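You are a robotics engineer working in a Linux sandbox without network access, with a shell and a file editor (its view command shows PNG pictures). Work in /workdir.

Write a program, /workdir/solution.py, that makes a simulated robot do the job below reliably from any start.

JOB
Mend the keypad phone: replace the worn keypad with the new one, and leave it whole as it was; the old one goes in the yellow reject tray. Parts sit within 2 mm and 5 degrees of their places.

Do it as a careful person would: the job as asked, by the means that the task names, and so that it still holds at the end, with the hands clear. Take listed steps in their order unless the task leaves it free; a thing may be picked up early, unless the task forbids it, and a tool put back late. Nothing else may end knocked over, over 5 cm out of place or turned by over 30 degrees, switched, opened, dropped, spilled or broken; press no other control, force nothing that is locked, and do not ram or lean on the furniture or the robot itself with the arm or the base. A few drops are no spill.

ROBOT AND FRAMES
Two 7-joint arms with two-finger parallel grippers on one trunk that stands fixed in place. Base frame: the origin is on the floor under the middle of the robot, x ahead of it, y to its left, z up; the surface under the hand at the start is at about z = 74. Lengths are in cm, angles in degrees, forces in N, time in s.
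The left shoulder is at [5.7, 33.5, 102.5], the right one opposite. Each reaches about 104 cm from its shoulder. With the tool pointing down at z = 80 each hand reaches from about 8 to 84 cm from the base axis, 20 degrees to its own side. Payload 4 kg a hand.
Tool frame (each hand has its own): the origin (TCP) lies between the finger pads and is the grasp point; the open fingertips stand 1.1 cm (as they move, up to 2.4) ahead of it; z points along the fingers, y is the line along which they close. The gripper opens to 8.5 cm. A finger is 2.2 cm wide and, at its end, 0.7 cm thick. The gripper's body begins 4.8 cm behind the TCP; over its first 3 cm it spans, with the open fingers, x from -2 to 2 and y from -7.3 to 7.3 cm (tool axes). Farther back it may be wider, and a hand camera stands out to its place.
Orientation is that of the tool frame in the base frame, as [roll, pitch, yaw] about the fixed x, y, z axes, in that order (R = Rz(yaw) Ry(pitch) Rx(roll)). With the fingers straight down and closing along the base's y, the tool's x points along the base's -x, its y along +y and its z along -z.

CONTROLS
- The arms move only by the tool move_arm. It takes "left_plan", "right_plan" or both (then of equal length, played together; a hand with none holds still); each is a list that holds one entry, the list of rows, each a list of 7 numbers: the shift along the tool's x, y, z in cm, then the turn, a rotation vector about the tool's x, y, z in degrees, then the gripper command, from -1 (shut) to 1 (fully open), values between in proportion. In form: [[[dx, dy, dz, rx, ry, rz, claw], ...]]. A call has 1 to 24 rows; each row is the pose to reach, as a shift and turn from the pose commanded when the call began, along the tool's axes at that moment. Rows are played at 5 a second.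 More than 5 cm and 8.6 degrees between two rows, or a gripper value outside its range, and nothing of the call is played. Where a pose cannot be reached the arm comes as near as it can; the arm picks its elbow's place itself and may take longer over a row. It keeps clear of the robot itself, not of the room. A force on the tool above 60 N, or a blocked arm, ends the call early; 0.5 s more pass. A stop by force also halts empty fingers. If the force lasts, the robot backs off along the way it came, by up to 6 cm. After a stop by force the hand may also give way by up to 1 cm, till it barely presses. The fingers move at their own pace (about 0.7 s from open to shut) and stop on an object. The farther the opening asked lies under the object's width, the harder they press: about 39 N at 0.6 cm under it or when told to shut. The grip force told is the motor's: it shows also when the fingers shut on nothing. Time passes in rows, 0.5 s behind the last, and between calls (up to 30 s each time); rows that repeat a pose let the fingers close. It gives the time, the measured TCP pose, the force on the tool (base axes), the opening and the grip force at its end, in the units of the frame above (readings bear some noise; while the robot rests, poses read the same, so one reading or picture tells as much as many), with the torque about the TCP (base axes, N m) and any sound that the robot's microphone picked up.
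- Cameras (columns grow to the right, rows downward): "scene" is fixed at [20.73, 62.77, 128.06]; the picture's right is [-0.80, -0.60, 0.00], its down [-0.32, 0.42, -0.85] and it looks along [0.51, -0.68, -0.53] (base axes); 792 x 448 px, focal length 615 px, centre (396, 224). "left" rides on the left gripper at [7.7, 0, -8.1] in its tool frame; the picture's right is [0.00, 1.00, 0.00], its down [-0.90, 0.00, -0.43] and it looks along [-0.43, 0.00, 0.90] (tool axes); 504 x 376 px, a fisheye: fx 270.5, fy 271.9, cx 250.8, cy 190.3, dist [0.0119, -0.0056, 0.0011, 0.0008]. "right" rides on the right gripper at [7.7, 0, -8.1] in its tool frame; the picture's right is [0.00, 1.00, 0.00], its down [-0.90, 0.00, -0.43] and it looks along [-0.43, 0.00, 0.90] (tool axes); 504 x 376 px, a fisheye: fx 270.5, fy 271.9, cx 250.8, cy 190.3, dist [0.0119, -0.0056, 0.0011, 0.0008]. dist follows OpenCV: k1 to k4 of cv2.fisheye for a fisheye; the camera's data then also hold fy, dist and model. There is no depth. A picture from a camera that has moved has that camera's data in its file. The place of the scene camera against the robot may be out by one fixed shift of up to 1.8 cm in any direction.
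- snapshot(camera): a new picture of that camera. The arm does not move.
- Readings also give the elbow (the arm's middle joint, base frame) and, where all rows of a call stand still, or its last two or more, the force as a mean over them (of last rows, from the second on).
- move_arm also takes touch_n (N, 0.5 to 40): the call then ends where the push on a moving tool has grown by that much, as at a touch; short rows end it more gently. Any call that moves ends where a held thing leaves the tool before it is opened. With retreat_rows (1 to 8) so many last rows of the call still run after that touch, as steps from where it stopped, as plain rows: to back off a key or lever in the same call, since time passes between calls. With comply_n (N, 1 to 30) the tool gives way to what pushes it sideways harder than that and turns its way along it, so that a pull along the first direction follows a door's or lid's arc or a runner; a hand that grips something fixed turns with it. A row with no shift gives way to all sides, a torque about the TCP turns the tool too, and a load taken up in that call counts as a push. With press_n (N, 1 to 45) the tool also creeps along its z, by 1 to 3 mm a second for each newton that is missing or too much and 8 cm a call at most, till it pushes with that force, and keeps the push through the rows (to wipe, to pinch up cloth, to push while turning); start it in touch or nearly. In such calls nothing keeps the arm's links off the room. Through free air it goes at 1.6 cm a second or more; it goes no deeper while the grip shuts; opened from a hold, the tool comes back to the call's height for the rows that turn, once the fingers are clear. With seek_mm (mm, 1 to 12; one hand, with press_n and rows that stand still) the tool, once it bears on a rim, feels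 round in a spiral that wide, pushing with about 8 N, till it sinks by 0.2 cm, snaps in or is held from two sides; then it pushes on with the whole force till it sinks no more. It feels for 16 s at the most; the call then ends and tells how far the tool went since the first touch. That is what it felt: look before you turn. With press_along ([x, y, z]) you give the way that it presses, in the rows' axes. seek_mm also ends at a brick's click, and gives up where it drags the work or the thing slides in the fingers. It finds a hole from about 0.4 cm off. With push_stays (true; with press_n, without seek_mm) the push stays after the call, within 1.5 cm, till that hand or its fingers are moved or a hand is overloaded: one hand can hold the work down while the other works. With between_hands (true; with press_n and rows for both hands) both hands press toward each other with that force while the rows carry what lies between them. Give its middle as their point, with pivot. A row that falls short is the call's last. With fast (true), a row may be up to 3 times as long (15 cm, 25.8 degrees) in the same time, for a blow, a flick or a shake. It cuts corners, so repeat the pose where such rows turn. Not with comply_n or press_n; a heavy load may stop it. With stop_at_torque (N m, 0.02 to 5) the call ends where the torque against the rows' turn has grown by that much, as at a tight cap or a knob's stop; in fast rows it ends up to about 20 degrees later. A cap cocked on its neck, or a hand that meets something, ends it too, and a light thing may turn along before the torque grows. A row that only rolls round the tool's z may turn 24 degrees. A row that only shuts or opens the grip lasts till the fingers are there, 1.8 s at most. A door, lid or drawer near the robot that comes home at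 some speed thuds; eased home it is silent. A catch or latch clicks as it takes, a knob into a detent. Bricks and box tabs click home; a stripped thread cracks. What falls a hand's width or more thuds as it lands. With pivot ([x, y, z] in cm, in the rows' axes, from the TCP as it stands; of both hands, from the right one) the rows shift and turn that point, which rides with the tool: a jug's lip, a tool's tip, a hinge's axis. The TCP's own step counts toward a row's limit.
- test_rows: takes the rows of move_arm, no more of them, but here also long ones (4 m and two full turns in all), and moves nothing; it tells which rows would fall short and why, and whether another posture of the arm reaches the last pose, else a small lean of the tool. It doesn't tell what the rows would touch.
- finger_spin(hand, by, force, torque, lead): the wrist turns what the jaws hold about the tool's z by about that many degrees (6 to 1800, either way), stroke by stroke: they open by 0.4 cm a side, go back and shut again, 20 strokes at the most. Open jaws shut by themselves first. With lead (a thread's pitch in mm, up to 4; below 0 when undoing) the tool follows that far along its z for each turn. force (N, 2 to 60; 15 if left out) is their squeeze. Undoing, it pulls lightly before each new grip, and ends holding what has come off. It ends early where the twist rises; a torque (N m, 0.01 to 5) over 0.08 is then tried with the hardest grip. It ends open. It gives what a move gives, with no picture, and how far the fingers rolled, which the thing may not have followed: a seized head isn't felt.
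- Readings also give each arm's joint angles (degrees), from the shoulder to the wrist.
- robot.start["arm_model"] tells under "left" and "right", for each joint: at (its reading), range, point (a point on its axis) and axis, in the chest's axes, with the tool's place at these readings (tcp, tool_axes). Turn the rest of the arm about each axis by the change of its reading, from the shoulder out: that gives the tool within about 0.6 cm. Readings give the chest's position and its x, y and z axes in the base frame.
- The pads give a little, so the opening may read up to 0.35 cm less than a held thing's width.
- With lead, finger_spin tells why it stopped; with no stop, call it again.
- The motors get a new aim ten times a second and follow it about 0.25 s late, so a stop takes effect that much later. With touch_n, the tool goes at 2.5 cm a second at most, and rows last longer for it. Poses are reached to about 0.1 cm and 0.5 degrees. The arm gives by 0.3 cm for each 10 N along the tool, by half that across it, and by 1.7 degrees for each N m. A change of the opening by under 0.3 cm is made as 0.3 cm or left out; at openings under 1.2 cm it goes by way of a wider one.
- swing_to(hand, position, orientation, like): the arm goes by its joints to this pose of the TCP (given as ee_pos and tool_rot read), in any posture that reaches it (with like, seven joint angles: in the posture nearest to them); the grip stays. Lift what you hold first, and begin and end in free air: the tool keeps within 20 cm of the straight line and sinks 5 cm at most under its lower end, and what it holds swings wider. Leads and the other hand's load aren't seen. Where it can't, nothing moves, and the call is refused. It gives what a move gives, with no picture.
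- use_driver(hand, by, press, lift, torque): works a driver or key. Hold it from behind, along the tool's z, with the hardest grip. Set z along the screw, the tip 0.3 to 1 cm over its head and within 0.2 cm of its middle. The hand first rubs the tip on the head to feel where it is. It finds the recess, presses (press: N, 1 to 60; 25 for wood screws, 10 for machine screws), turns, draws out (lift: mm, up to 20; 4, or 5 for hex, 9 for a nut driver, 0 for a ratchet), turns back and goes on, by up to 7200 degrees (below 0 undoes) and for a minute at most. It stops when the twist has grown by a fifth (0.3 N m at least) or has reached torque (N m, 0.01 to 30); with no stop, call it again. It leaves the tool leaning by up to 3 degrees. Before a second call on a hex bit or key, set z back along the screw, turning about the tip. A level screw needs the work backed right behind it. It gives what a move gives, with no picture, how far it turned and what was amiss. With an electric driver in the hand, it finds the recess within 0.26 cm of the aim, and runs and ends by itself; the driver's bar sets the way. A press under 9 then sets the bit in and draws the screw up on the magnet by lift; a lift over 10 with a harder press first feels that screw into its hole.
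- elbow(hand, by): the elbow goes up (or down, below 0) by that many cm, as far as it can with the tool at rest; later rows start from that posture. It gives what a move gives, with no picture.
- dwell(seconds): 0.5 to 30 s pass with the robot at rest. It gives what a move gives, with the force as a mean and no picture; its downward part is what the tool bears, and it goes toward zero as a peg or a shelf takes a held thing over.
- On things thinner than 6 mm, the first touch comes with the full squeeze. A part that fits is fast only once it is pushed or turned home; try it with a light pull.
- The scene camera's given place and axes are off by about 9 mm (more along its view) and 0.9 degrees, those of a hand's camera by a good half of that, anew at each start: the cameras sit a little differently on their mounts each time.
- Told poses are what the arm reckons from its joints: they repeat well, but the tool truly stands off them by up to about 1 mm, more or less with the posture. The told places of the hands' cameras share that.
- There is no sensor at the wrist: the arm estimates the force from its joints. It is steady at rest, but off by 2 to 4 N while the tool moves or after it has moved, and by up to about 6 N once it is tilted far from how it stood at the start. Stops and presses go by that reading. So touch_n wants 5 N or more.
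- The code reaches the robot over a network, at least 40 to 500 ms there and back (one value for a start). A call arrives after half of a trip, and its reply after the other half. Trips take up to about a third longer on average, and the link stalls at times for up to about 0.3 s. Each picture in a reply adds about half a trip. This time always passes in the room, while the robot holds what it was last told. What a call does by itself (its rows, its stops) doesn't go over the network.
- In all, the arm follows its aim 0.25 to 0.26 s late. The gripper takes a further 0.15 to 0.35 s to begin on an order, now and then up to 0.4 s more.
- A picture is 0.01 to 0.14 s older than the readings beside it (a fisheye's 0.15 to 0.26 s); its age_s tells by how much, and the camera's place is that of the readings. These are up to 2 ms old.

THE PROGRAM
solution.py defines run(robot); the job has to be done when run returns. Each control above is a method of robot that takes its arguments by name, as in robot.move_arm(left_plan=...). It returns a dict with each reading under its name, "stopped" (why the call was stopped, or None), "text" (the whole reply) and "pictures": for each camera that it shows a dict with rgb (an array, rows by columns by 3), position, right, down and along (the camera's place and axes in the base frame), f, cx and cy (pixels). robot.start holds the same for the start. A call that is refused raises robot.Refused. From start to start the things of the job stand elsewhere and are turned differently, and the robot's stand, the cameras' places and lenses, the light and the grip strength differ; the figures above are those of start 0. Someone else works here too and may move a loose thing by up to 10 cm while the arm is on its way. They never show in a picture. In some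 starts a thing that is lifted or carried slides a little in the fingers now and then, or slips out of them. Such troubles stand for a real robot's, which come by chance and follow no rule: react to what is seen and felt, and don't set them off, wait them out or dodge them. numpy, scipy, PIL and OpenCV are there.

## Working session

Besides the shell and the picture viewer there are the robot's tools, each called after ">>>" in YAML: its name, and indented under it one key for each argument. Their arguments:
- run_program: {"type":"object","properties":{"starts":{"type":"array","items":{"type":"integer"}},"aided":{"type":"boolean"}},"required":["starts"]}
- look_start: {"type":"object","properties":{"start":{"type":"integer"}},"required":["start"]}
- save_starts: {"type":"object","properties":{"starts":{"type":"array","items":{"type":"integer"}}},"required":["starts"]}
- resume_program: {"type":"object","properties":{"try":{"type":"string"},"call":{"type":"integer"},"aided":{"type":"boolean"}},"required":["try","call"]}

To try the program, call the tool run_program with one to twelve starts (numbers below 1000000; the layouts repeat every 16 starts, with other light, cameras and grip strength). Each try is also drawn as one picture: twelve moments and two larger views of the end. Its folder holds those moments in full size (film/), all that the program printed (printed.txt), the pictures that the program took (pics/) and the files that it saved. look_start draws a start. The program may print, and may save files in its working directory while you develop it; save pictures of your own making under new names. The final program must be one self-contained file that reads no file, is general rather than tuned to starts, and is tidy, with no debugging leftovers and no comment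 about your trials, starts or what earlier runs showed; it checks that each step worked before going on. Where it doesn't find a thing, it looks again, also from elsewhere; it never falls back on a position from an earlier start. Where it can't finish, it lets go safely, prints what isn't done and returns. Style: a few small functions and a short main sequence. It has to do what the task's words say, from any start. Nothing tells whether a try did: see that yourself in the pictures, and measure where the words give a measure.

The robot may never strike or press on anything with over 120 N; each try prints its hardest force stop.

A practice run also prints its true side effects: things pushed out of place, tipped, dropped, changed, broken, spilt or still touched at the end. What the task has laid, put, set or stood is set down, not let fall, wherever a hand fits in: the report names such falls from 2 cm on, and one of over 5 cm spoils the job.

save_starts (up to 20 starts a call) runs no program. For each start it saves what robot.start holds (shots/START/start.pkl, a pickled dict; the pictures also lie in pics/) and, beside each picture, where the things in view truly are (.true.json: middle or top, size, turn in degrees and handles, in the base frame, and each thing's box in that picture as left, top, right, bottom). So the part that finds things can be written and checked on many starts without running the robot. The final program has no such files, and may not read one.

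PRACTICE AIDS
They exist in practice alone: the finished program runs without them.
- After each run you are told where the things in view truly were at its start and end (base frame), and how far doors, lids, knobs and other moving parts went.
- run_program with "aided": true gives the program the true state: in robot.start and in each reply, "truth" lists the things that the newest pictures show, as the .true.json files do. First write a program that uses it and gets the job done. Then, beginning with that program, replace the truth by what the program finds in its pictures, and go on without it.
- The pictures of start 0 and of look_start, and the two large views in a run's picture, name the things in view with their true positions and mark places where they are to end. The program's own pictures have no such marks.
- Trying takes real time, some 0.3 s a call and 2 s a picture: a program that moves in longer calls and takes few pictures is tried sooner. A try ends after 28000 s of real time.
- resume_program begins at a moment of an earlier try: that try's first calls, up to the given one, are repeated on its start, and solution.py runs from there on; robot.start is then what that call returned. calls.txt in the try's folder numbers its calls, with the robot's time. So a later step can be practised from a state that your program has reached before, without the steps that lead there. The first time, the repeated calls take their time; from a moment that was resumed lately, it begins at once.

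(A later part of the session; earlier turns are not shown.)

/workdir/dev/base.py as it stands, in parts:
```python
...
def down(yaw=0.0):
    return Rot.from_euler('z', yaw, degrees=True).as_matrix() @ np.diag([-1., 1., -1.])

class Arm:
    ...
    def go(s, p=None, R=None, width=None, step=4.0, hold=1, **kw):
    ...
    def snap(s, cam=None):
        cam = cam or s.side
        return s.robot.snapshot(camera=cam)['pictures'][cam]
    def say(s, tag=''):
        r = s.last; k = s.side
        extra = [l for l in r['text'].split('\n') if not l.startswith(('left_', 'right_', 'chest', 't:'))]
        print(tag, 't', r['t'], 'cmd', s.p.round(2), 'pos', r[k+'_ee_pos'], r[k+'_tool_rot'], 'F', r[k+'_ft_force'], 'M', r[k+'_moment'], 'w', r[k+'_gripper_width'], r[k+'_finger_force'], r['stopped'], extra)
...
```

```bash
cd /workdir; ls runs/003_start2 runs/003_start2/pics; head -c 3500 runs/003_start2/printed.txt; cat runs/003_start2/calls.txt
cat > dev/mont.py <<'EOF'
import sys,cv2,numpy as np
out,cols,scale=sys.argv[1],int(sys.argv[2]),float(sys.argv[3])
ims=[]
for f in sys.argv[4:]:
    im=cv2.imread(f); im=cv2.resize(im,None,fx=scale,fy=scale,interpolation=cv2.INTER_CUBIC if scale>1 else cv2.INTER_AREA)
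    cv2.putText(im,f.split('/')[-1][:-4],(5,18),0,0.6,(255,0,255),2); ims.append(im)
h=max(i.shape[0] for i in ims);w=max(i.shape[1] for i in ims)
ims=[cv2.copyMakeBorder(i,0,h-i.shape[0],0,w-i.shape[1],cv2.BORDER_CONSTANT) for i in ims]
while len(ims)%cols: ims.append(np.zeros_like(ims[0]))
cv2.imwrite(out,np.vstack([np.hstack(ims[k:k+cols]) for k in range(0,len(ims),cols)]))
EOF
```

```text
runs/003_start2:
calls.txt
film
film.png
pics
printed.txt
solution.py

runs/003_start2/pics:
000_left.json
000_left.png
000_right.json
000_right.png
000_scene.json
000_scene.png
002_right.json
002_right.png
004_right.json
004_right.png
007_right.json
007_right.png
009_right.json
009_right.png
011_right.json
011_right.png
014_right.json
014_right.png
016_right.json
016_right.png
019_right.json
019_right.png
022_right.json
022_right.png
026_right.json
026_right.png
dict_keys(['stopped', 'text', 't', 'left_ee_pos', 'left_tool_rot', 'left_ft_force', 'left_moment', 'left_gripper_width', 'left_finger_force', 'left_joint angles', 'left_elbow', 'right_ee_pos', 'right_tool_rot', 'right_ft_force', 'right_moment', 'right_gripper_width', 'right_finger_force', 'right_joint angles', 'right_elbow', 'chest position', 'chest axes', 'truth', 'pictures', 'arm_model'])
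[{'name': 'new keypad', 'centre': [59.5, 11.5, 75.7], 'size': [4.6, 4.0, 0.8], 'yaw': -90.0, 'tilt': 0, 'foot_top_z': [75.3, 76.1]}, {'name': 'front shell', 'centre': [60.5, -3.5, 77.0], 'size': [11.1, 4.8, 1.1], 'yaw': -90.0, 'tilt': 0, 'foot_top_z': [76.4, 77.5]}, {'name': 'back shell', 'centre': [60.5, -3.5, 77.6], 'size': [11.2, 4.8, 1.6], 'yaw': -90.0, 'tilt': 0, 'foot_top_z': [76.8, 78.4]}, {'name': 'tray', 'top': [69.0, -22.5, 75.0], 'size': [8.4, 7.4], 'yaw': -90.0}, {'name': 'phone vice', 'centre': [60.5, -4.7, 75.7], 'size': [18.4, 8.0, 2.1], 'yaw': -90.0, 'tilt': 0, 'foot_top_z': [74.6, 76.7]}, {'name': 'yellow reject tray', 'centre': [69.0, -22.5, 75.7], 'size': [9.0, 8.0, 2.2], 'yaw': -90.0, 'tilt': 0, 'foot_top_z': [74.6, 76.8]}, {'name': 'green job board', 'centre': [63.5, -3.5, 74.6], 'size': [50.0, 22.0, 1.3], 'yaw': -90.0, 'tilt': 0, 'foot_top_z': [74.0, 75.3]}]
t: 2.0
left_ee_pos: [51.44, 17.69, 100.49]
left_tool_rot: [-180.0, 0.0, -179.9]
left_ft_force: [0.2, -1.3, 0.1]
left_moment: [0.15, -0.07, 0.05]
left_gripper_width: 8.53
left_finger_force: 0.0
left_joint angles: [-9.9, 32.9, -48.4, 80.5, 24.6, 77.4, 140.8]
left_elbow: [27.98, 37.6, 138.11]
right_ee_pos: [60.51, -3.5, 92.4]
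right_tool_rot: [-180.0, 0.0, 179.9]
right_ft_force: [-0.3, 0.5, -0.7]
right_moment: [-0.14, -0.08, 0.05]
right_gripper_width: 8.53
right_finger_force: 0.1
right_joint angles: [12.0, 54.8, -44.5, 54.0, 35.3, 82.4, 133.1]
right_elbow: [39.5, -26.61, 127.1]
right joints allow a turn about the tool's z of: [340.0, -50.0]
chest position: [0.01, -0.01, 102.48]
chest axes: [[1.0, 0.0001, 0.0], [-0.0001, 1.0, 0.0], [0.0, 0.0, 1.0]] dict_keys([])
 t 2.0 cmd [60.5 -3.5 92.4] pos [60.51, -3.5, 92.4] [-180.0, 0.0, 179.9] F [-0.3, 0.5, -0.7] M [-0.14, -0.08, 0.05] w 8.53 0.1 None ["right joints allow a turn about the tool's z of: [340.0, -50.0]"]
 t 4.1 cmd [ 74. -14.  96.] pos [74.01, -14.03, 96.05] [180.0, 25.0, 180.0] F [0.4, 0.1, -1.1] M [0.15, 0.05, 0.07] w 8.53 0.0 None ["right joints allow a turn about the tool's z of: [360.0, -40.0]"]
 t 5.7 cmd [74. -4. 96.] pos [73.98, -3.98, 96.03] [180.0, 25.0, 180.0] F [1.2, -0.4, -1.4] M [0.16, 0.06, 0.02] w 8.53 0.0 None ["right joints allow a turn about the tool's z of: [350.0, -50.0]"]
 t 7.5 cmd [74.  6. 96.] pos [74.0, 6.0, 96.08] [-180.0, 25.1, -180.0] F [-0.7, 1.5, -0.4] M [-0.08, -0.19, -0.16] w 8.53 0.1 None ["right joints allow a turn about the tool's z of: [320.0, -40.0]"]
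 t 9.1 cmd [70.  6. 88.] pos [70.0, 5.91, 87.96] [-180.0, 25.0, -180.0] F [0.6, 0.7, -0.8] M [-0.04, 0.07, -0.22] w 8.53 0.2 None ["right joints allow a turn about the tool's z of: [340.0, -60.0]"]
 t 10.8 cmd [70. -4. 88.] pos [70.02, -3.98, 88.04] [179.9, 25.1, 180.0] F [1.6, 0.7, -0.2] M [-0.07, 0.26, -0.02] w 8.53 0.0 None ["right joints allow a turn about the tool's z of: [360.0, -60.0]"]
 t 12.5 cmd [ 70. -14.  88.] pos [70.0, -14.04, 87.99] [180.0, 25.0, -180.0] F [1.3, 0.9, -0.7] M [0.03, 0.12, -0.15] w 8.53 0.1 None ["right joints allow a turn about the tool's z of: [360.0, -60.0]"]
 t 15.6 cmd [60.5 -3.5 81.4] pos [60.47, -3.54, 811 2.0 s move_arm
2 2.2 s snapshot
3 4.1 s move_arm
4 4.2 s snapshot
5 5.7 s move_arm
6 5.8 s snapshot
7 7.5 s move_arm
8 7.6 s snapshot
9 9.1 s move_arm
10 9.2 s snapshot
11 10.8 s move_arm
12 10.9 s snapshot
13 12.5 s move_arm
14 12.7 s snapshot
15 14.4 s move_arm
16 15.6 s move_arm
17 15.8 s snapshot
18 18.6 s move_arm
19 18.8 s snapshot
20 22.1 s move_arm
21 25.3 s move_arm
22 25.5 s snapshot
```

```bash
cd /workdir; P=runs/003_start2/pics; python3 dev/mont.py v/a.png 2 2 $P/004_right.png $P/007_right.png $P/014_right.png $P/011_right.png;  python3 dev/mont.py v/b.png 2 2 $P/002_right.png $P/019_right.png $P/022_right.png $P/026_right.png
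```

```text
(no output)
```

View /workdir/v/a.png

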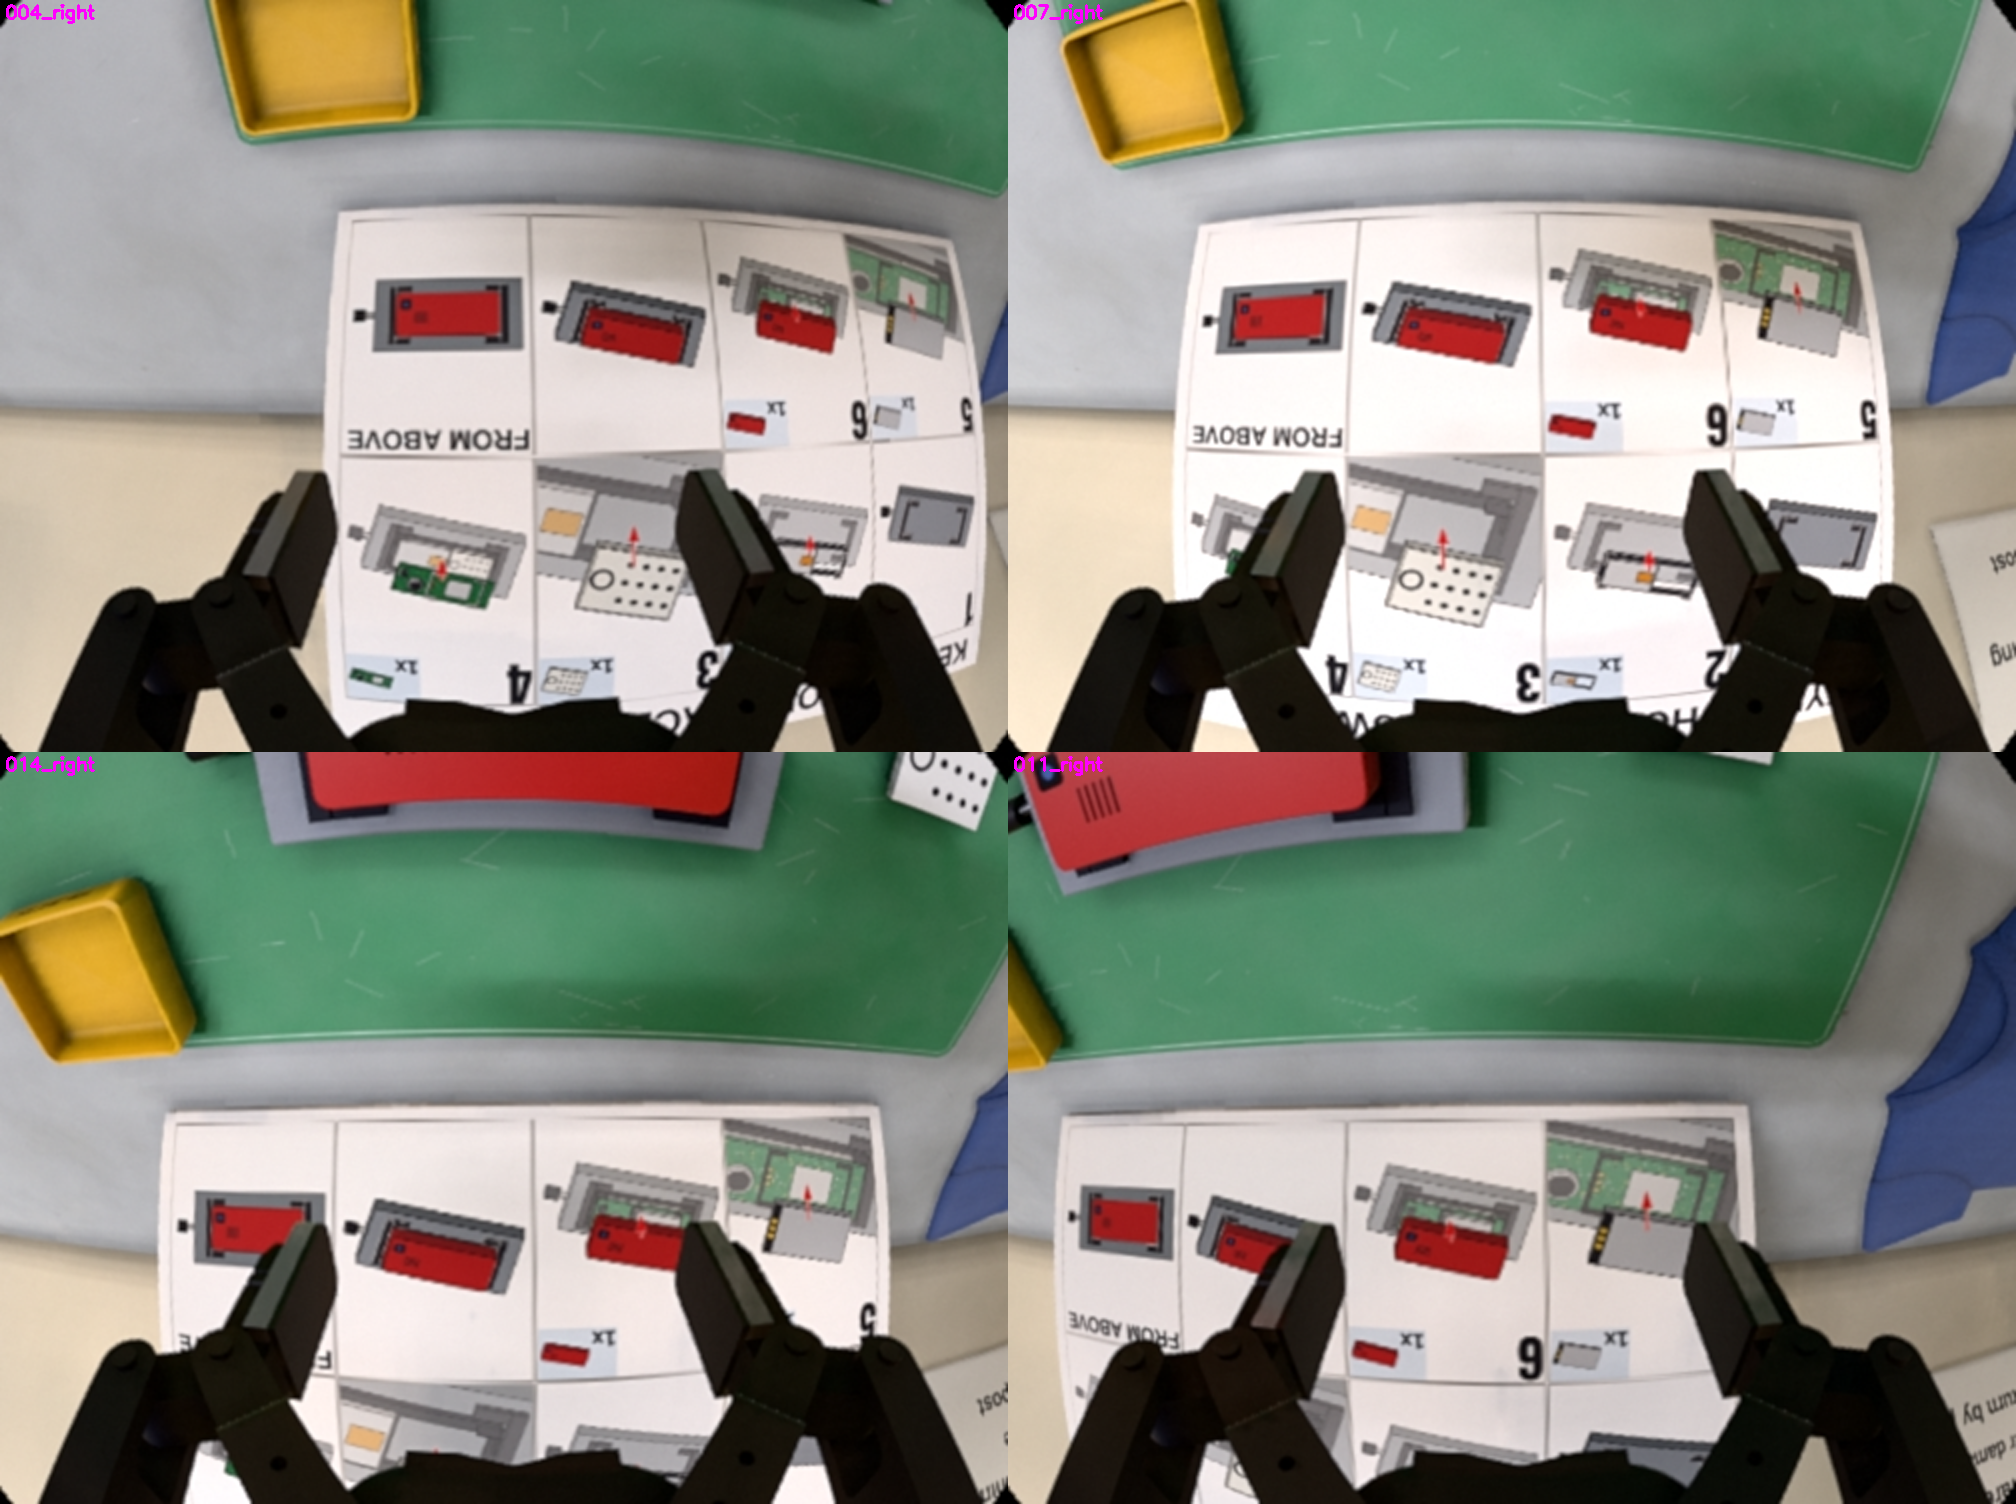

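View /workdir/v/b.png

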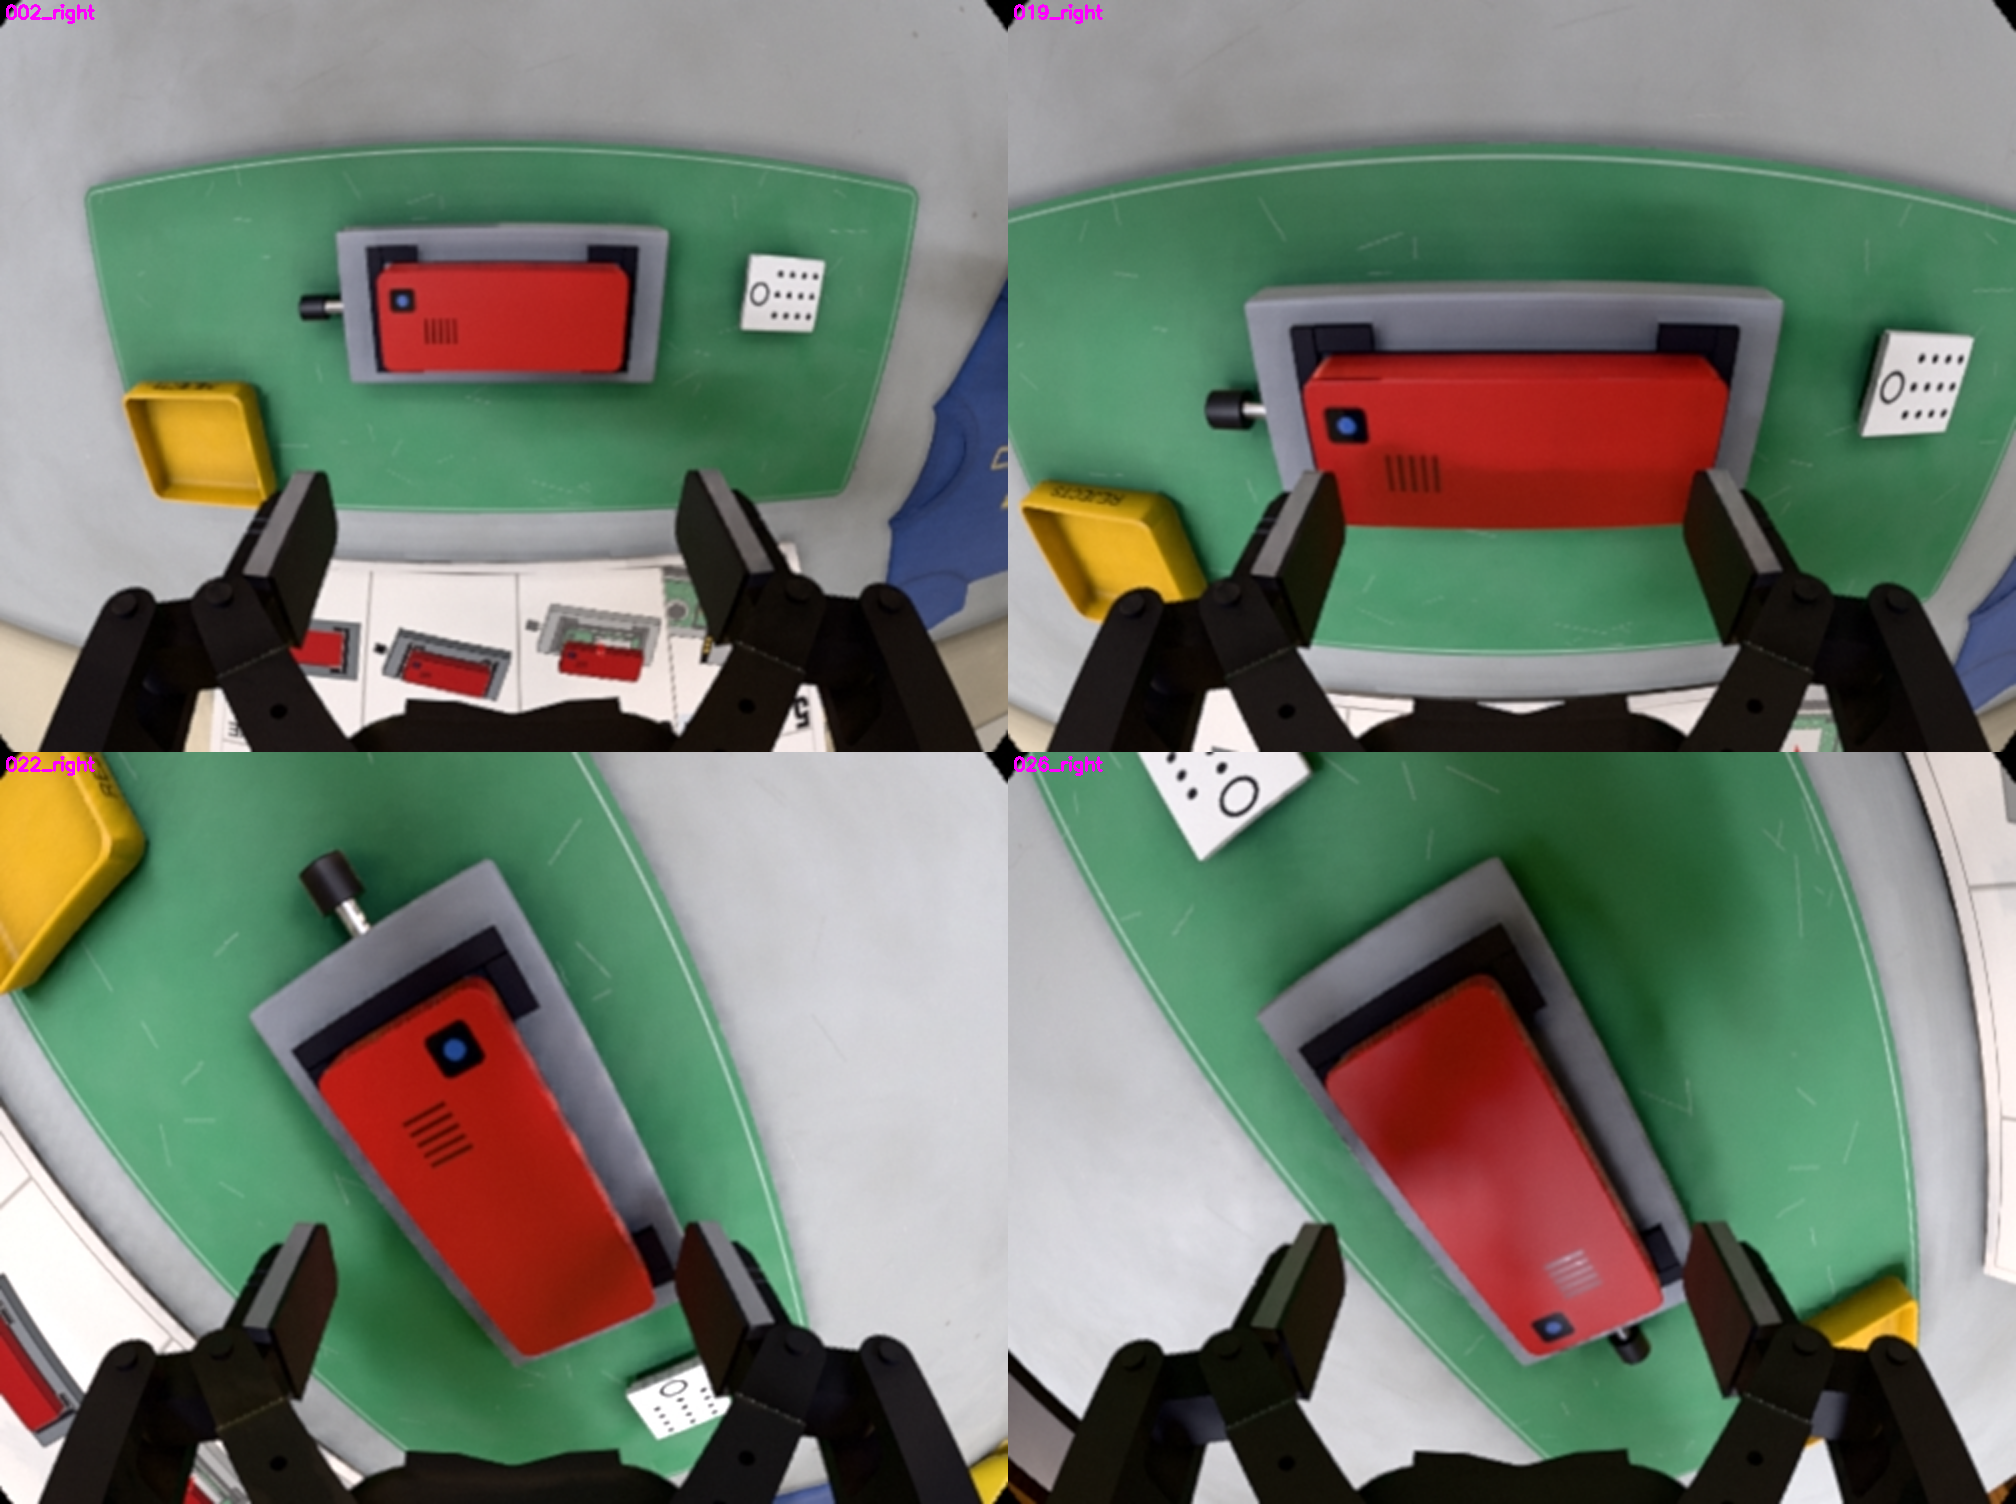

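```bash
cd /workdir; cat >> dev/base.py <<'EOF'
def tip(w):
    return 1.1 + np.sqrt(5.749**2 - (3.7 - (8.5 - w) / 2)**2) - 4.4
def tilt(ax, a, R): return Rot.from_euler(ax, a, degrees=True).as_matrix() @ R
def tr(r, *names):
    for t in r.get('truth', []):
        if not names or any(n in t['name'] for n in names): print('   ', t)
EOF
cat > dev/e2.py <<'EOF'
def run(robot):
    a = Arm(robot, 'right')
    P = np.array([60.5, -3.5, 78.4])
    a.go(P + [0, 0, 8], down(0))
    a.go(P + [0, 0, 3], tilt('y', -45, down(0))); a.say(); a.snap()
    a.go(P + [0, 13, 3], tilt('y', -45, down(0))); a.say(); a.snap()
    a.go(P + [0, 0, 8], down(0))
    a.go(P + [0, 0, 5], down(-90), width=0); a.go(hold=3); a.say(); a.snap()
    a.go(P + [0, 0, 2.9])
    a.go(P + [0, 0, 2.0], step=0.05, touch_n=5); a.say('touch')
    robot.dwell(seconds=0.5)
    a.go(P + [0, 0, 5], down(-90), width=6.0, hold=3); a.say()
    z = 77.65 + tip(4.8)
    a.go([60.5, -3.5, z], step=1); a.say(); a.snap()
    a.go(width=4.0, hold=4); a.say(); a.snap()
    for k in range(8):
        a.go(a.p + [0, 0, 0.15], hold=2); a.say()
    a.go(a.p + [0, 0, 3], step=1); a.say()
    r = robot.snapshot(camera='right'); tr(r)
    r = robot.snapshot(camera='scene'); tr(r)
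EOF
cat dev/base.py dev/e2.py > solution.py
```

```text
(no output)
```

>>> run_program:
  starts: [2]
  aided: true

```text
start 2: the program ran to its end; ended at 38 s after 28 calls; force stops 0; side effects: kp back is still touched; picture: runs/004_start2/film.png
truly, at the start (base frame, cm): new keypad middle [59.5, 11.5, 75.7], turned -90.0 degrees; front shell middle [60.5, -3.5, 77.0], turned -90.0 degrees; back shell middle [60.5, -3.5, 77.6], turned -90.0 degrees; tray top [69.0, -22.5, 75.0], turned -90.0 degrees; phone vice middle [60.5, -4.7, 75.7], turned -90.0 degrees; yellow reject tray middle [69.0, -22.5, 75.7], turned -90.0 degrees; green job board middle [63.5, -3.5, 74.6], turned -90.0 degrees
truly, at the end (base frame, cm): new keypad middle [59.5, 11.5, 75.7], turned -90.0 degrees; circuit board middle [60.5, -3.5, 77.6], turned -90.0 degrees; slim battery middle [60.5, -2.1, 77.9], turned -90.0 degrees; front shell middle [60.5, -3.5, 77.0], turned -90.0 degrees; back shell middle [60.5, -3.5, 81.8], turned -90.0 degrees; tray top [69.0, -22.5, 75.0], turned -90.0 degrees; phone vice middle [60.5, -4.7, 75.7], turned -90.0 degrees; green job board middle [63.5, -3.5, 74.6], turned -90.0 degrees; yellow reject tray middle [69.0, -22.5, 75.7], turned -90.0 degrees; keypad leaflet middle [88.7, -2.4, 87.3], turned -89.0 degrees
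'centre': [59.5, 11.5, 75.7], 'size': [4.6, 4.0, 0.8], 'yaw': -90.0, 'tilt': 0, 'foot_top_z': [75.3, 76.1]}
    {'name': 'circuit board', 'centre': [60.5, -3.5, 77.6], 'size': [10.4, 4.0, 0.8], 'yaw': -90.0, 'tilt': 0, 'foot_top_z': [77.2, 78.0]}
    {'name': 'front shell', 'centre': [60.5, -3.5, 77.0], 'size': [11.1, 4.8, 1.1], 'yaw': -90.0, 'tilt': 0, 'foot_top_z': [76.4, 77.5]}
    {'name': 'back shell', 'centre': [60.5, -3.5, 81.8], 'size': [11.2, 4.8, 1.6], 'yaw': -90.0, 'tilt': 0, 'foot_top_z': [81.0, 82.6]}
    {'name': 'tray', 'top': [69.0, -22.5, 75.0], 'size': [8.4, 7.4], 'yaw': -90.0}
    {'name': 'phone vice', 'centre': [60.5, -4.7, 75.7], 'size': [18.4, 8.0, 2.1], 'yaw': -90.0, 'tilt': 0, 'foot_top_z': [74.6, 76.7]}
    {'name': 'green job board', 'centre': [63.5, -3.5, 74.6], 'size': [50.0, 22.0, 1.3], 'yaw': -90.0, 'tilt': 0, 'foot_top_z': [74.0, 75.3]}
    {'name': 'yellow reject tray', 'centre': [69.0, -22.5, 75.7], 'size': [9.0, 8.0, 2.2], 'yaw': -90.0, 'tilt': 0, 'foot_top_z': [74.6, 76.8]}
    {'name': 'keypad leaflet', 'centre': [88.7, -2.4, 87.3], 'size': [42.0, 19.3, 26.5], 'yaw': -89.0, 'tilt': 0, 'foot_top_z': [74.0, 100.5]}
    {'name': 'new keypad', 'centre': [59.5, 11.5, 75.7], 'size': [4.6, 4.0, 0.8], 'yaw': -90.0, 'tilt': 0, 'foot_top_z': [75.3, 76.1]}
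    {'name': 'circuit board', 'centre': [60.5, -3.5, 77.6], 'size': [10.4, 4.0, 0.8], 'yaw': -90.0, 'tilt': 0, 'foot_top_z': [77.2, 78.0]}
    {'name': 'slim battery', 'centre': [60.5, -2.1, 77.9], 'size': [5.3, 3.4, 0.6], 'yaw': -90.0, 'tilt': 0, 'foot_top_z': [77.6, 78.2]}
    {'name': 'front shell', 'centre': [60.5, -3.5, 77.0], 'size': [11.1, 4.8, 1.1], 'yaw': -90.0, 'tilt': 0, 'foot_top_z': [76.4, 77.5]}
    {'name': 'back shell', 'centre': [60.5, -3.5, 81.8], 'size': [11.2, 4.8, 1.6], 'yaw': -90.0, 'tilt': 0, 'foot_top_z': [81.0, 82.6]}
    {'name': 'tray', 'top': [69.0, -22.5, 75.0], 'size': [8.4, 7.4], 'yaw': -90.0}
    {'name': 'phone vice', 'centre': [60.5, -4.7, 75.7], 'size': [18.4, 8.0, 2.1], 'yaw': -90.0, 'tilt': 0, 'foot_top_z': [74.6, 76.7]}
    {'name': 'green job board', 'centre': [63.5, -3.5, 74.6], 'size': [50.0, 22.0, 1.3], 'yaw': -90.0, 'tilt': 0, 'foot_top_z': [74.0, 75.3]}
    {'name': 'yellow reject tray', 'centre': [69.0, -22.5, 75.7], 'size': [9.0, 8.0, 2.2], 'yaw': -90.0, 'tilt': 0, 'foot_top_z': [74.6, 76.8]}
    {'name': 'keypad leaflet', 'centre': [88.7, -2.4, 87.3], 'size': [42.0, 19.3, 26.5], 'yaw': -89.0, 'tilt': 0, 'foot_top_z': [74.0, 100.5]}
```

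```bash
cd /workdir; R=runs/004_start2; grep -v "^    {" $R/printed.txt | sed "s/\[\"right joints.*//"; ls $R/pics/*.png; python3 dev/mont.py v/a.png 2 2 $(ls $R/pics/*right.png | tail -n +2)
```

```text
 t 5.0 cmd [60.5 -3.5 81.4] pos [60.48, -3.5, 81.37] [-179.9, 44.7, 179.8] F [2.0, -0.4, -2.1] M [0.35, -0.1, 0.09] w 8.53 0.0 None 
 t 6.8 cmd [60.5  9.5 81.4] pos [60.5, 9.49, 81.38] [-180.0, 44.8, 179.8] F [1.0, -0.6, -0.8] M [0.06, 0.06, 0.22] w 8.53 0.1 None 
 t 13.9 cmd [60.5 -3.5 83.4] pos [60.52, -3.45, 83.41] [-179.9, 0.1, 89.9] F [-0.1, 1.3, 0.2] M [-0.11, -0.14, -0.12] w 0.0 26.5 None 
touch t 19.3 cmd [60.46 -3.5  80.81] pos [60.46, -3.5, 80.81] [-179.9, 0.1, 89.9] F [0.0, -0.8, 0.1] M [0.23, -0.1, -0.12] w 0.0 22.9 stopped in row 18 (right hand): the force on the tool changed by as much as was asked; the commanded pose now lies on the row's line, as far along as the tool got 
 t 22.4 cmd [60.5 -3.5 83.4] pos [60.53, -3.45, 83.39] [179.8, 0.0, 89.8] F [0.1, 0.5, -1.0] M [0.0, -0.04, 0.02] w 6.08 0.0 None 
 t 24.0 cmd [60.5  -3.5  79.79] pos [60.52, -3.51, 79.8] [179.8, 0.0, 89.8] F [1.0, -0.1, -0.2] M [0.19, 0.08, -0.02] w 6.08 0.1 None 
 t 26.2 cmd [60.5  -3.5  79.79] pos [60.52, -3.51, 79.85] [179.8, 0.0, 89.8] F [0.9, -0.1, -0.5] M [0.18, 0.08, -0.01] w 4.8 31.6 None 
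 t 27.7 cmd [60.5  -3.5  79.94] pos [60.52, -3.51, 79.85] [179.8, -0.1, 89.9] F [1.6, 0.2, -3.2] M [0.2, 0.1, -0.02] w 4.8 31.9 None 
 t 28.9 cmd [60.5  -3.5  80.09] pos [60.52, -3.51, 79.85] [179.8, -0.1, 89.9] F [1.6, 0.5, -6.0] M [0.18, 0.08, -0.02] w 4.8 31.4 None 
 t 30.2 cmd [60.5  -3.5  80.24] pos [60.55, -3.49, 80.23] [179.8, -0.1, 89.8] F [0.6, -0.5, -1.2] M [0.25, -0.05, -0.13] w 4.8 31.8 None 
 t 31.4 cmd [60.5  -3.5  80.39] pos [60.53, -3.51, 80.41] [179.8, -0.1, 89.8] F [0.5, 0.6, 0.4] M [0.02, -0.02, -0.14] w 4.8 32.5 None 
 t 32.6 cmd [60.5  -3.5  80.54] pos [60.52, -3.49, 80.47] [179.8, -0.1, 89.8] F [0.5, 1.0, -0.7] M [-0.01, 0.0, -0.16] w 4.8 31.9 None 
 t 33.9 cmd [60.5  -3.5  80.69] pos [60.53, -3.48, 80.7] [179.8, -0.1, 89.8] F [0.6, 0.0, -1.5] M [0.07, 0.04, -0.09] w 4.8 32.8 None 
 t 35.1 cmd [60.5  -3.5  80.84] pos [60.51, -3.47, 80.87] [179.8, -0.1, 89.8] F [0.8, -0.7, -1.0] M [0.23, 0.05, -0.05] w 4.8 32.4 None 
 t 36.4 cmd [60.5  -3.5  80.99] pos [60.53, -3.5, 80.95] [179.8, -0.1, 89.8] F [0.9, 0.6, -1.8] M [0.0, 0.13, -0.07] w 4.8 32.1 None 
 t 37.8 cmd [60.5  -3.5  83.99] pos [60.54, -3.52, 84.03] [179.8, -0.1, 89.8] F [0.4, 1.0, -0.1] M [0.0, 0.18, -0.2] w 4.8 31.9 None 
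runs/004_start2/pics/000_left.png
runs/004_start2/pics/000_right.png
runs/004_start2/pics/000_scene.png
runs/004_start2/pics/003_right.png
runs/004_start2/pics/006_right.png
runs/004_start2/pics/011_right.png
runs/004_start2/pics/018_right.png
runs/004_start2/pics/021_right.png
runs/004_start2/pics/033_right.png
runs/004_start2/pics/034_scene.png
```

View /workdir/v/a.png

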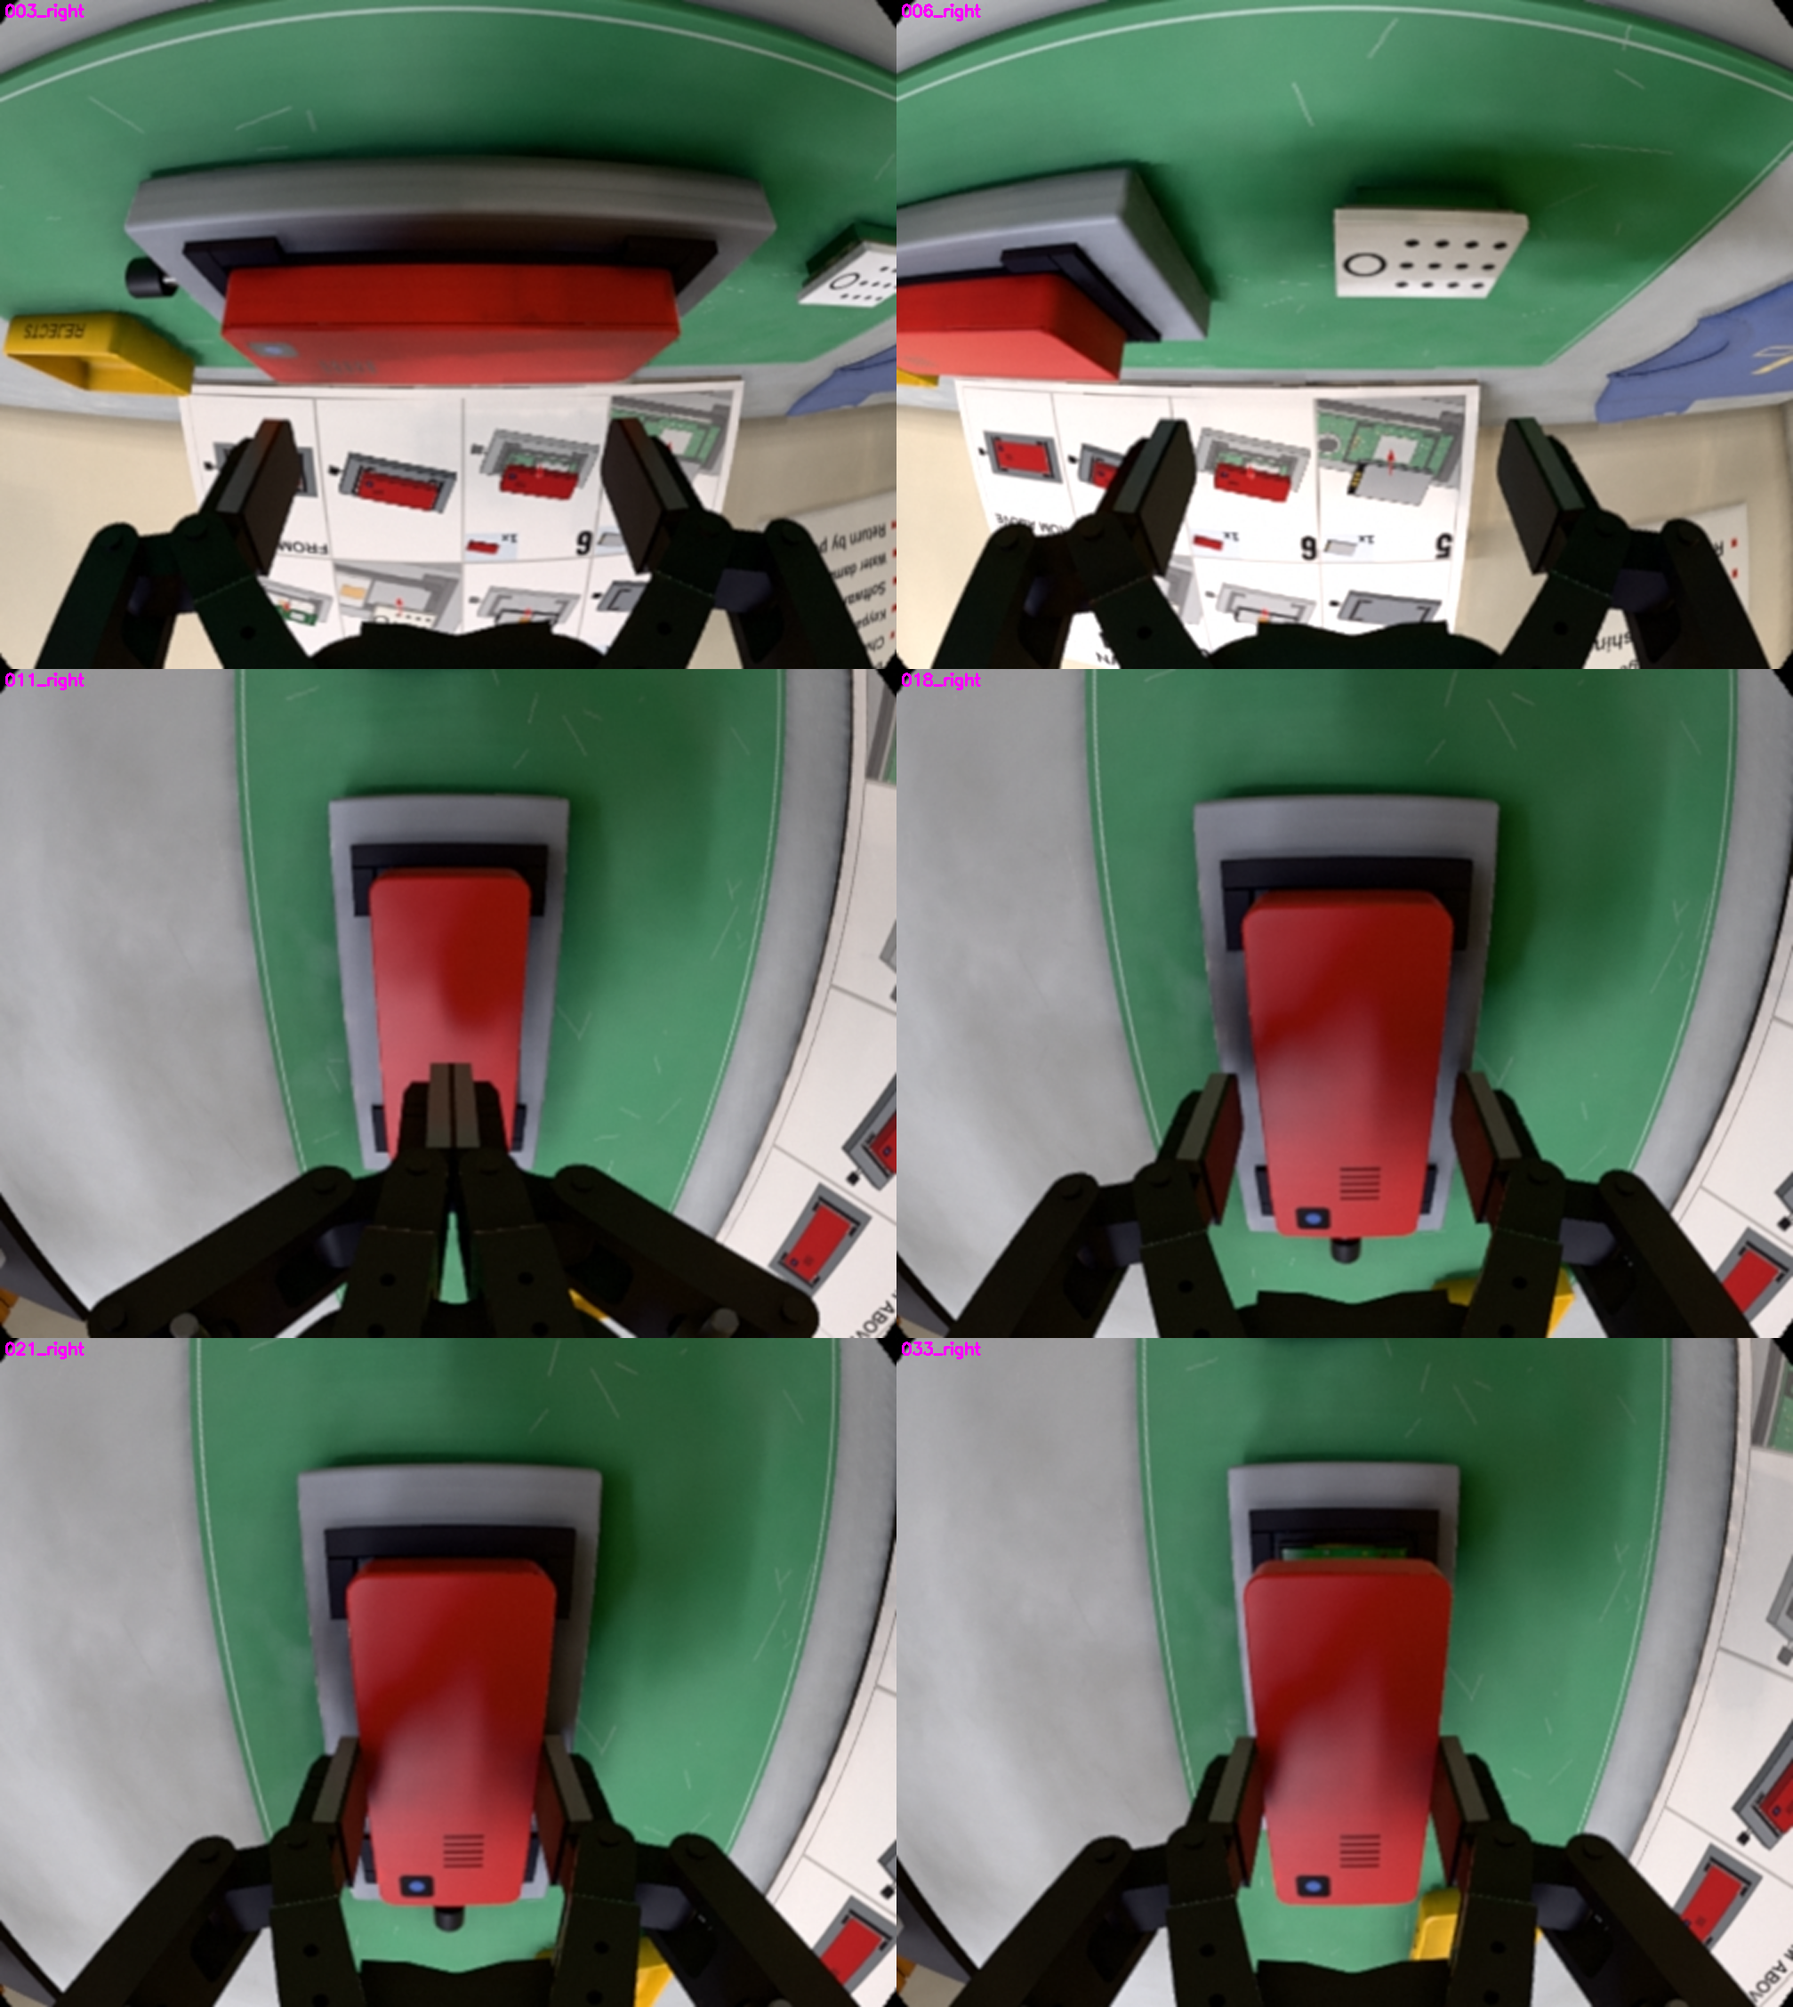

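```bash
cd /workdir; cat > dev/e3.py <<'EOF'
def run(robot):
    a = Arm(robot, 'right'); a.claw = 4.0/8.5*2-1
    P = np.array([60.5, -3.5, 78.4])
    a.go([69.5, -3.5, 84], down(-90))
    a.go([69.5, -3.5, 78.2]); a.say()
    a.go([69.5, -3.5, 77.3], step=0.1, touch_n=5); a.say('touch')
    a.go(width=6, hold=3); a.say()
    a.go([69.5, -3.5, 84], width=6)
    a.go(P + [0, -2, 3], width=8.5); a.say(); tr(robot.snapshot(camera='right'), 'shell', 'batt', 'circ', 'worn')
    a.go(P + [0, -5, 1.6], width=8.5); a.say(); a.snap()
    a.go(P + [0, 0, 6], down(0))
    a.go(P + [0, 0, 3], tilt('y', -45, down(0))); a.say(); a.snap()
    a.go(P + [2, 0, 3], tilt('y', -20, down(0))); a.say(); a.snap()
    a.go(P + [0, 0, 6], down(0))
    a.go(P + [0, 0, 6], down(-90))
EOF
cat dev/base.py dev/e3.py > solution.py
```

```text
(no output)
```

>>> resume_program:
  try: "runs/004_start2"
  call: 28
  aided: true

```text
start 2: the program ran to its end; ended at 62 s after 16 calls; force stops 0; side effects: none; picture: runs/005_start2/film.png
truly, at the start (base frame, cm): new keypad middle [59.5, 11.5, 75.7], turned -90.0 degrees; front shell middle [60.5, -3.5, 77.0], turned -90.0 degrees; back shell middle [60.5, -3.5, 77.6], turned -90.0 degrees; tray top [69.0, -22.5, 75.0], turned -90.0 degrees; phone vice middle [60.5, -4.7, 75.7], turned -90.0 degrees; yellow reject tray middle [69.0, -22.5, 75.7], turned -90.0 degrees; green job board middle [63.5, -3.5, 74.6], turned -90.0 degrees
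truly, at the end (base frame, cm): new keypad middle [59.5, 11.5, 75.7], turned -90.0 degrees; circuit board middle [60.5, -3.5, 77.6], turned -90.0 degrees; slim battery middle [60.5, -2.1, 77.9], turned -90.0 degrees; front shell middle [60.5, -3.5, 77.0], turned -90.0 degrees; back shell middle [69.4, -3.4, 75.4], turned -90.0 degrees; tray top [69.0, -22.5, 75.0], turned -90.0 degrees; phone vice middle [60.5, -4.7, 75.7], turned -90.0 degrees; green job board middle [63.5, -3.5, 74.6], turned -90.0 degrees; yellow reject tray middle [69.0, -22.5, 75.7], turned -90.0 degrees; keypad leaflet middle [88.7, -2.4, 87.3], turned -89.0 degrees
 t 41.0 cmd [69.5 -3.5 78.2] pos [69.45, -3.44, 78.18] [180.0, -0.2, 90.3] F [1.1, 0.7, 0.2] M [-0.05, 0.3, -0.12] w 4.8 32.3 None ["right joints allow a turn about the tool's z of: [240.0, -120.0]"]
touch t 43.5 cmd [69.46 -3.37 77.65] pos [69.46, -3.37, 77.65] [180.0, -0.1, 90.3] F [-0.3, 0.5, 1.7] M [-0.07, 0.0, -0.16] w 4.8 31.8 stopped in row 10 (right hand): the force on the tool changed by as much as was asked; the commanded pose now lies on the row's line, as far along as the tool got ["right joints allow a turn about the tool's z of: [240.0, -120.0]", "stopped in row 10 (right hand): the force on the tool changed by as much as was asked; the commanded pose now lies on the row's line, as far along as the tool got"]
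 t 45.4 cmd [69.46 -3.37 77.65] pos [69.45, -3.37, 77.64] [180.0, -0.1, 90.3] F [-0.4, 0.6, 0.8] M [-0.03, 0.01, -0.16] w 6.0 0.1 None ["right joints allow a turn about the tool's z of: [240.0, -120.0]"]
 t 48.1 cmd [60.5 -5.5 81.4] pos [60.53, -5.58, 81.41] [179.9, -0.1, 90.3] F [-0.5, 1.4, -0.4] M [-0.23, -0.13, -0.06] w 8.53 0.1 None ["right joints allow a turn about the tool's z of: [270.0, -140.0]"]
    {'name': 'circuit board', 'centre': [60.5, -3.5, 77.6], 'size': [10.4, 4.0, 0.8], 'yaw': -90.0, 'tilt': 0, 'foot_top_z': [77.2, 78.0]}
    {'name': 'slim battery', 'centre': [60.5, -2.1, 77.9], 'size': [5.3, 3.4, 0.6], 'yaw': -90.0, 'tilt': 0, 'foot_top_z': [77.6, 78.2]}
    {'name': 'front shell', 'centre': [60.5, -3.5, 77.0], 'size': [11.1, 4.8, 1.1], 'yaw': -90.0, 'tilt': 0, 'foot_top_z': [76.4, 77.5]}
    {'name': 'back shell', 'centre': [69.4, -3.4, 75.4], 'size': [11.2, 4.8, 1.6], 'yaw': -90.0, 'tilt': 0, 'foot_top_z': [74.6, 76.2]}
    {'name': 'worn keypad', 'centre': [60.5, -0.6, 76.8], 'size': [4.6, 4.0, 0.8], 'yaw': -90.0, 'tilt': 0, 'foot_top_z': [76.4, 77.2]}
 t 49.3 cmd [60.5 -8.5 80. ] pos [60.45, -8.54, 79.99] [180.0, -0.1, 90.3] F [0.4, -0.3, -0.6] M [0.1, 0.08, -0.15] w 8.53 0.0 None ["right joints allow a turn about the tool's z of: [270.0, -140.0]"]
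 t 55.3 cmd [60.5 -3.5 81.4] pos [60.49, -3.54, 81.4] [179.9, 45.0, 179.9] F [0.4, 1.3, -0.8] M [0.13, 0.03, -0.28] w 8.53 0.0 None ["right joints allow a turn about the tool's z of: [270.0, -220.0]"]
 t 57.5 cmd [62.5 -3.5 81.4] pos [62.47, -3.5, 81.44] [179.9, 20.0, 180.0] F [-0.9, -0.1, -1.7] M [0.1, -0.29, -0.08] w 8.53 0.0 None ["right joints allow a turn about the tool's z of: [360.0, -70.0]"]
```

```bash
cd /workdir; R=runs/005_start2; ls $R/pics/*.png; python3 dev/mont.py v/a.png 2 2 $(ls $R/pics/*right.png | tail -n 4); cat $R/calls.txt | tail -5
```

```text
runs/005_start2/pics/035_scene.png
runs/005_start2/pics/043_right.png
runs/005_start2/pics/046_right.png
runs/005_start2/pics/050_right.png
runs/005_start2/pics/052_right.png
40 55.4 s snapshot
41 57.5 s move_arm
42 57.6 s snapshot
43 59.1 s move_arm
44 62.4 s move_arm
```

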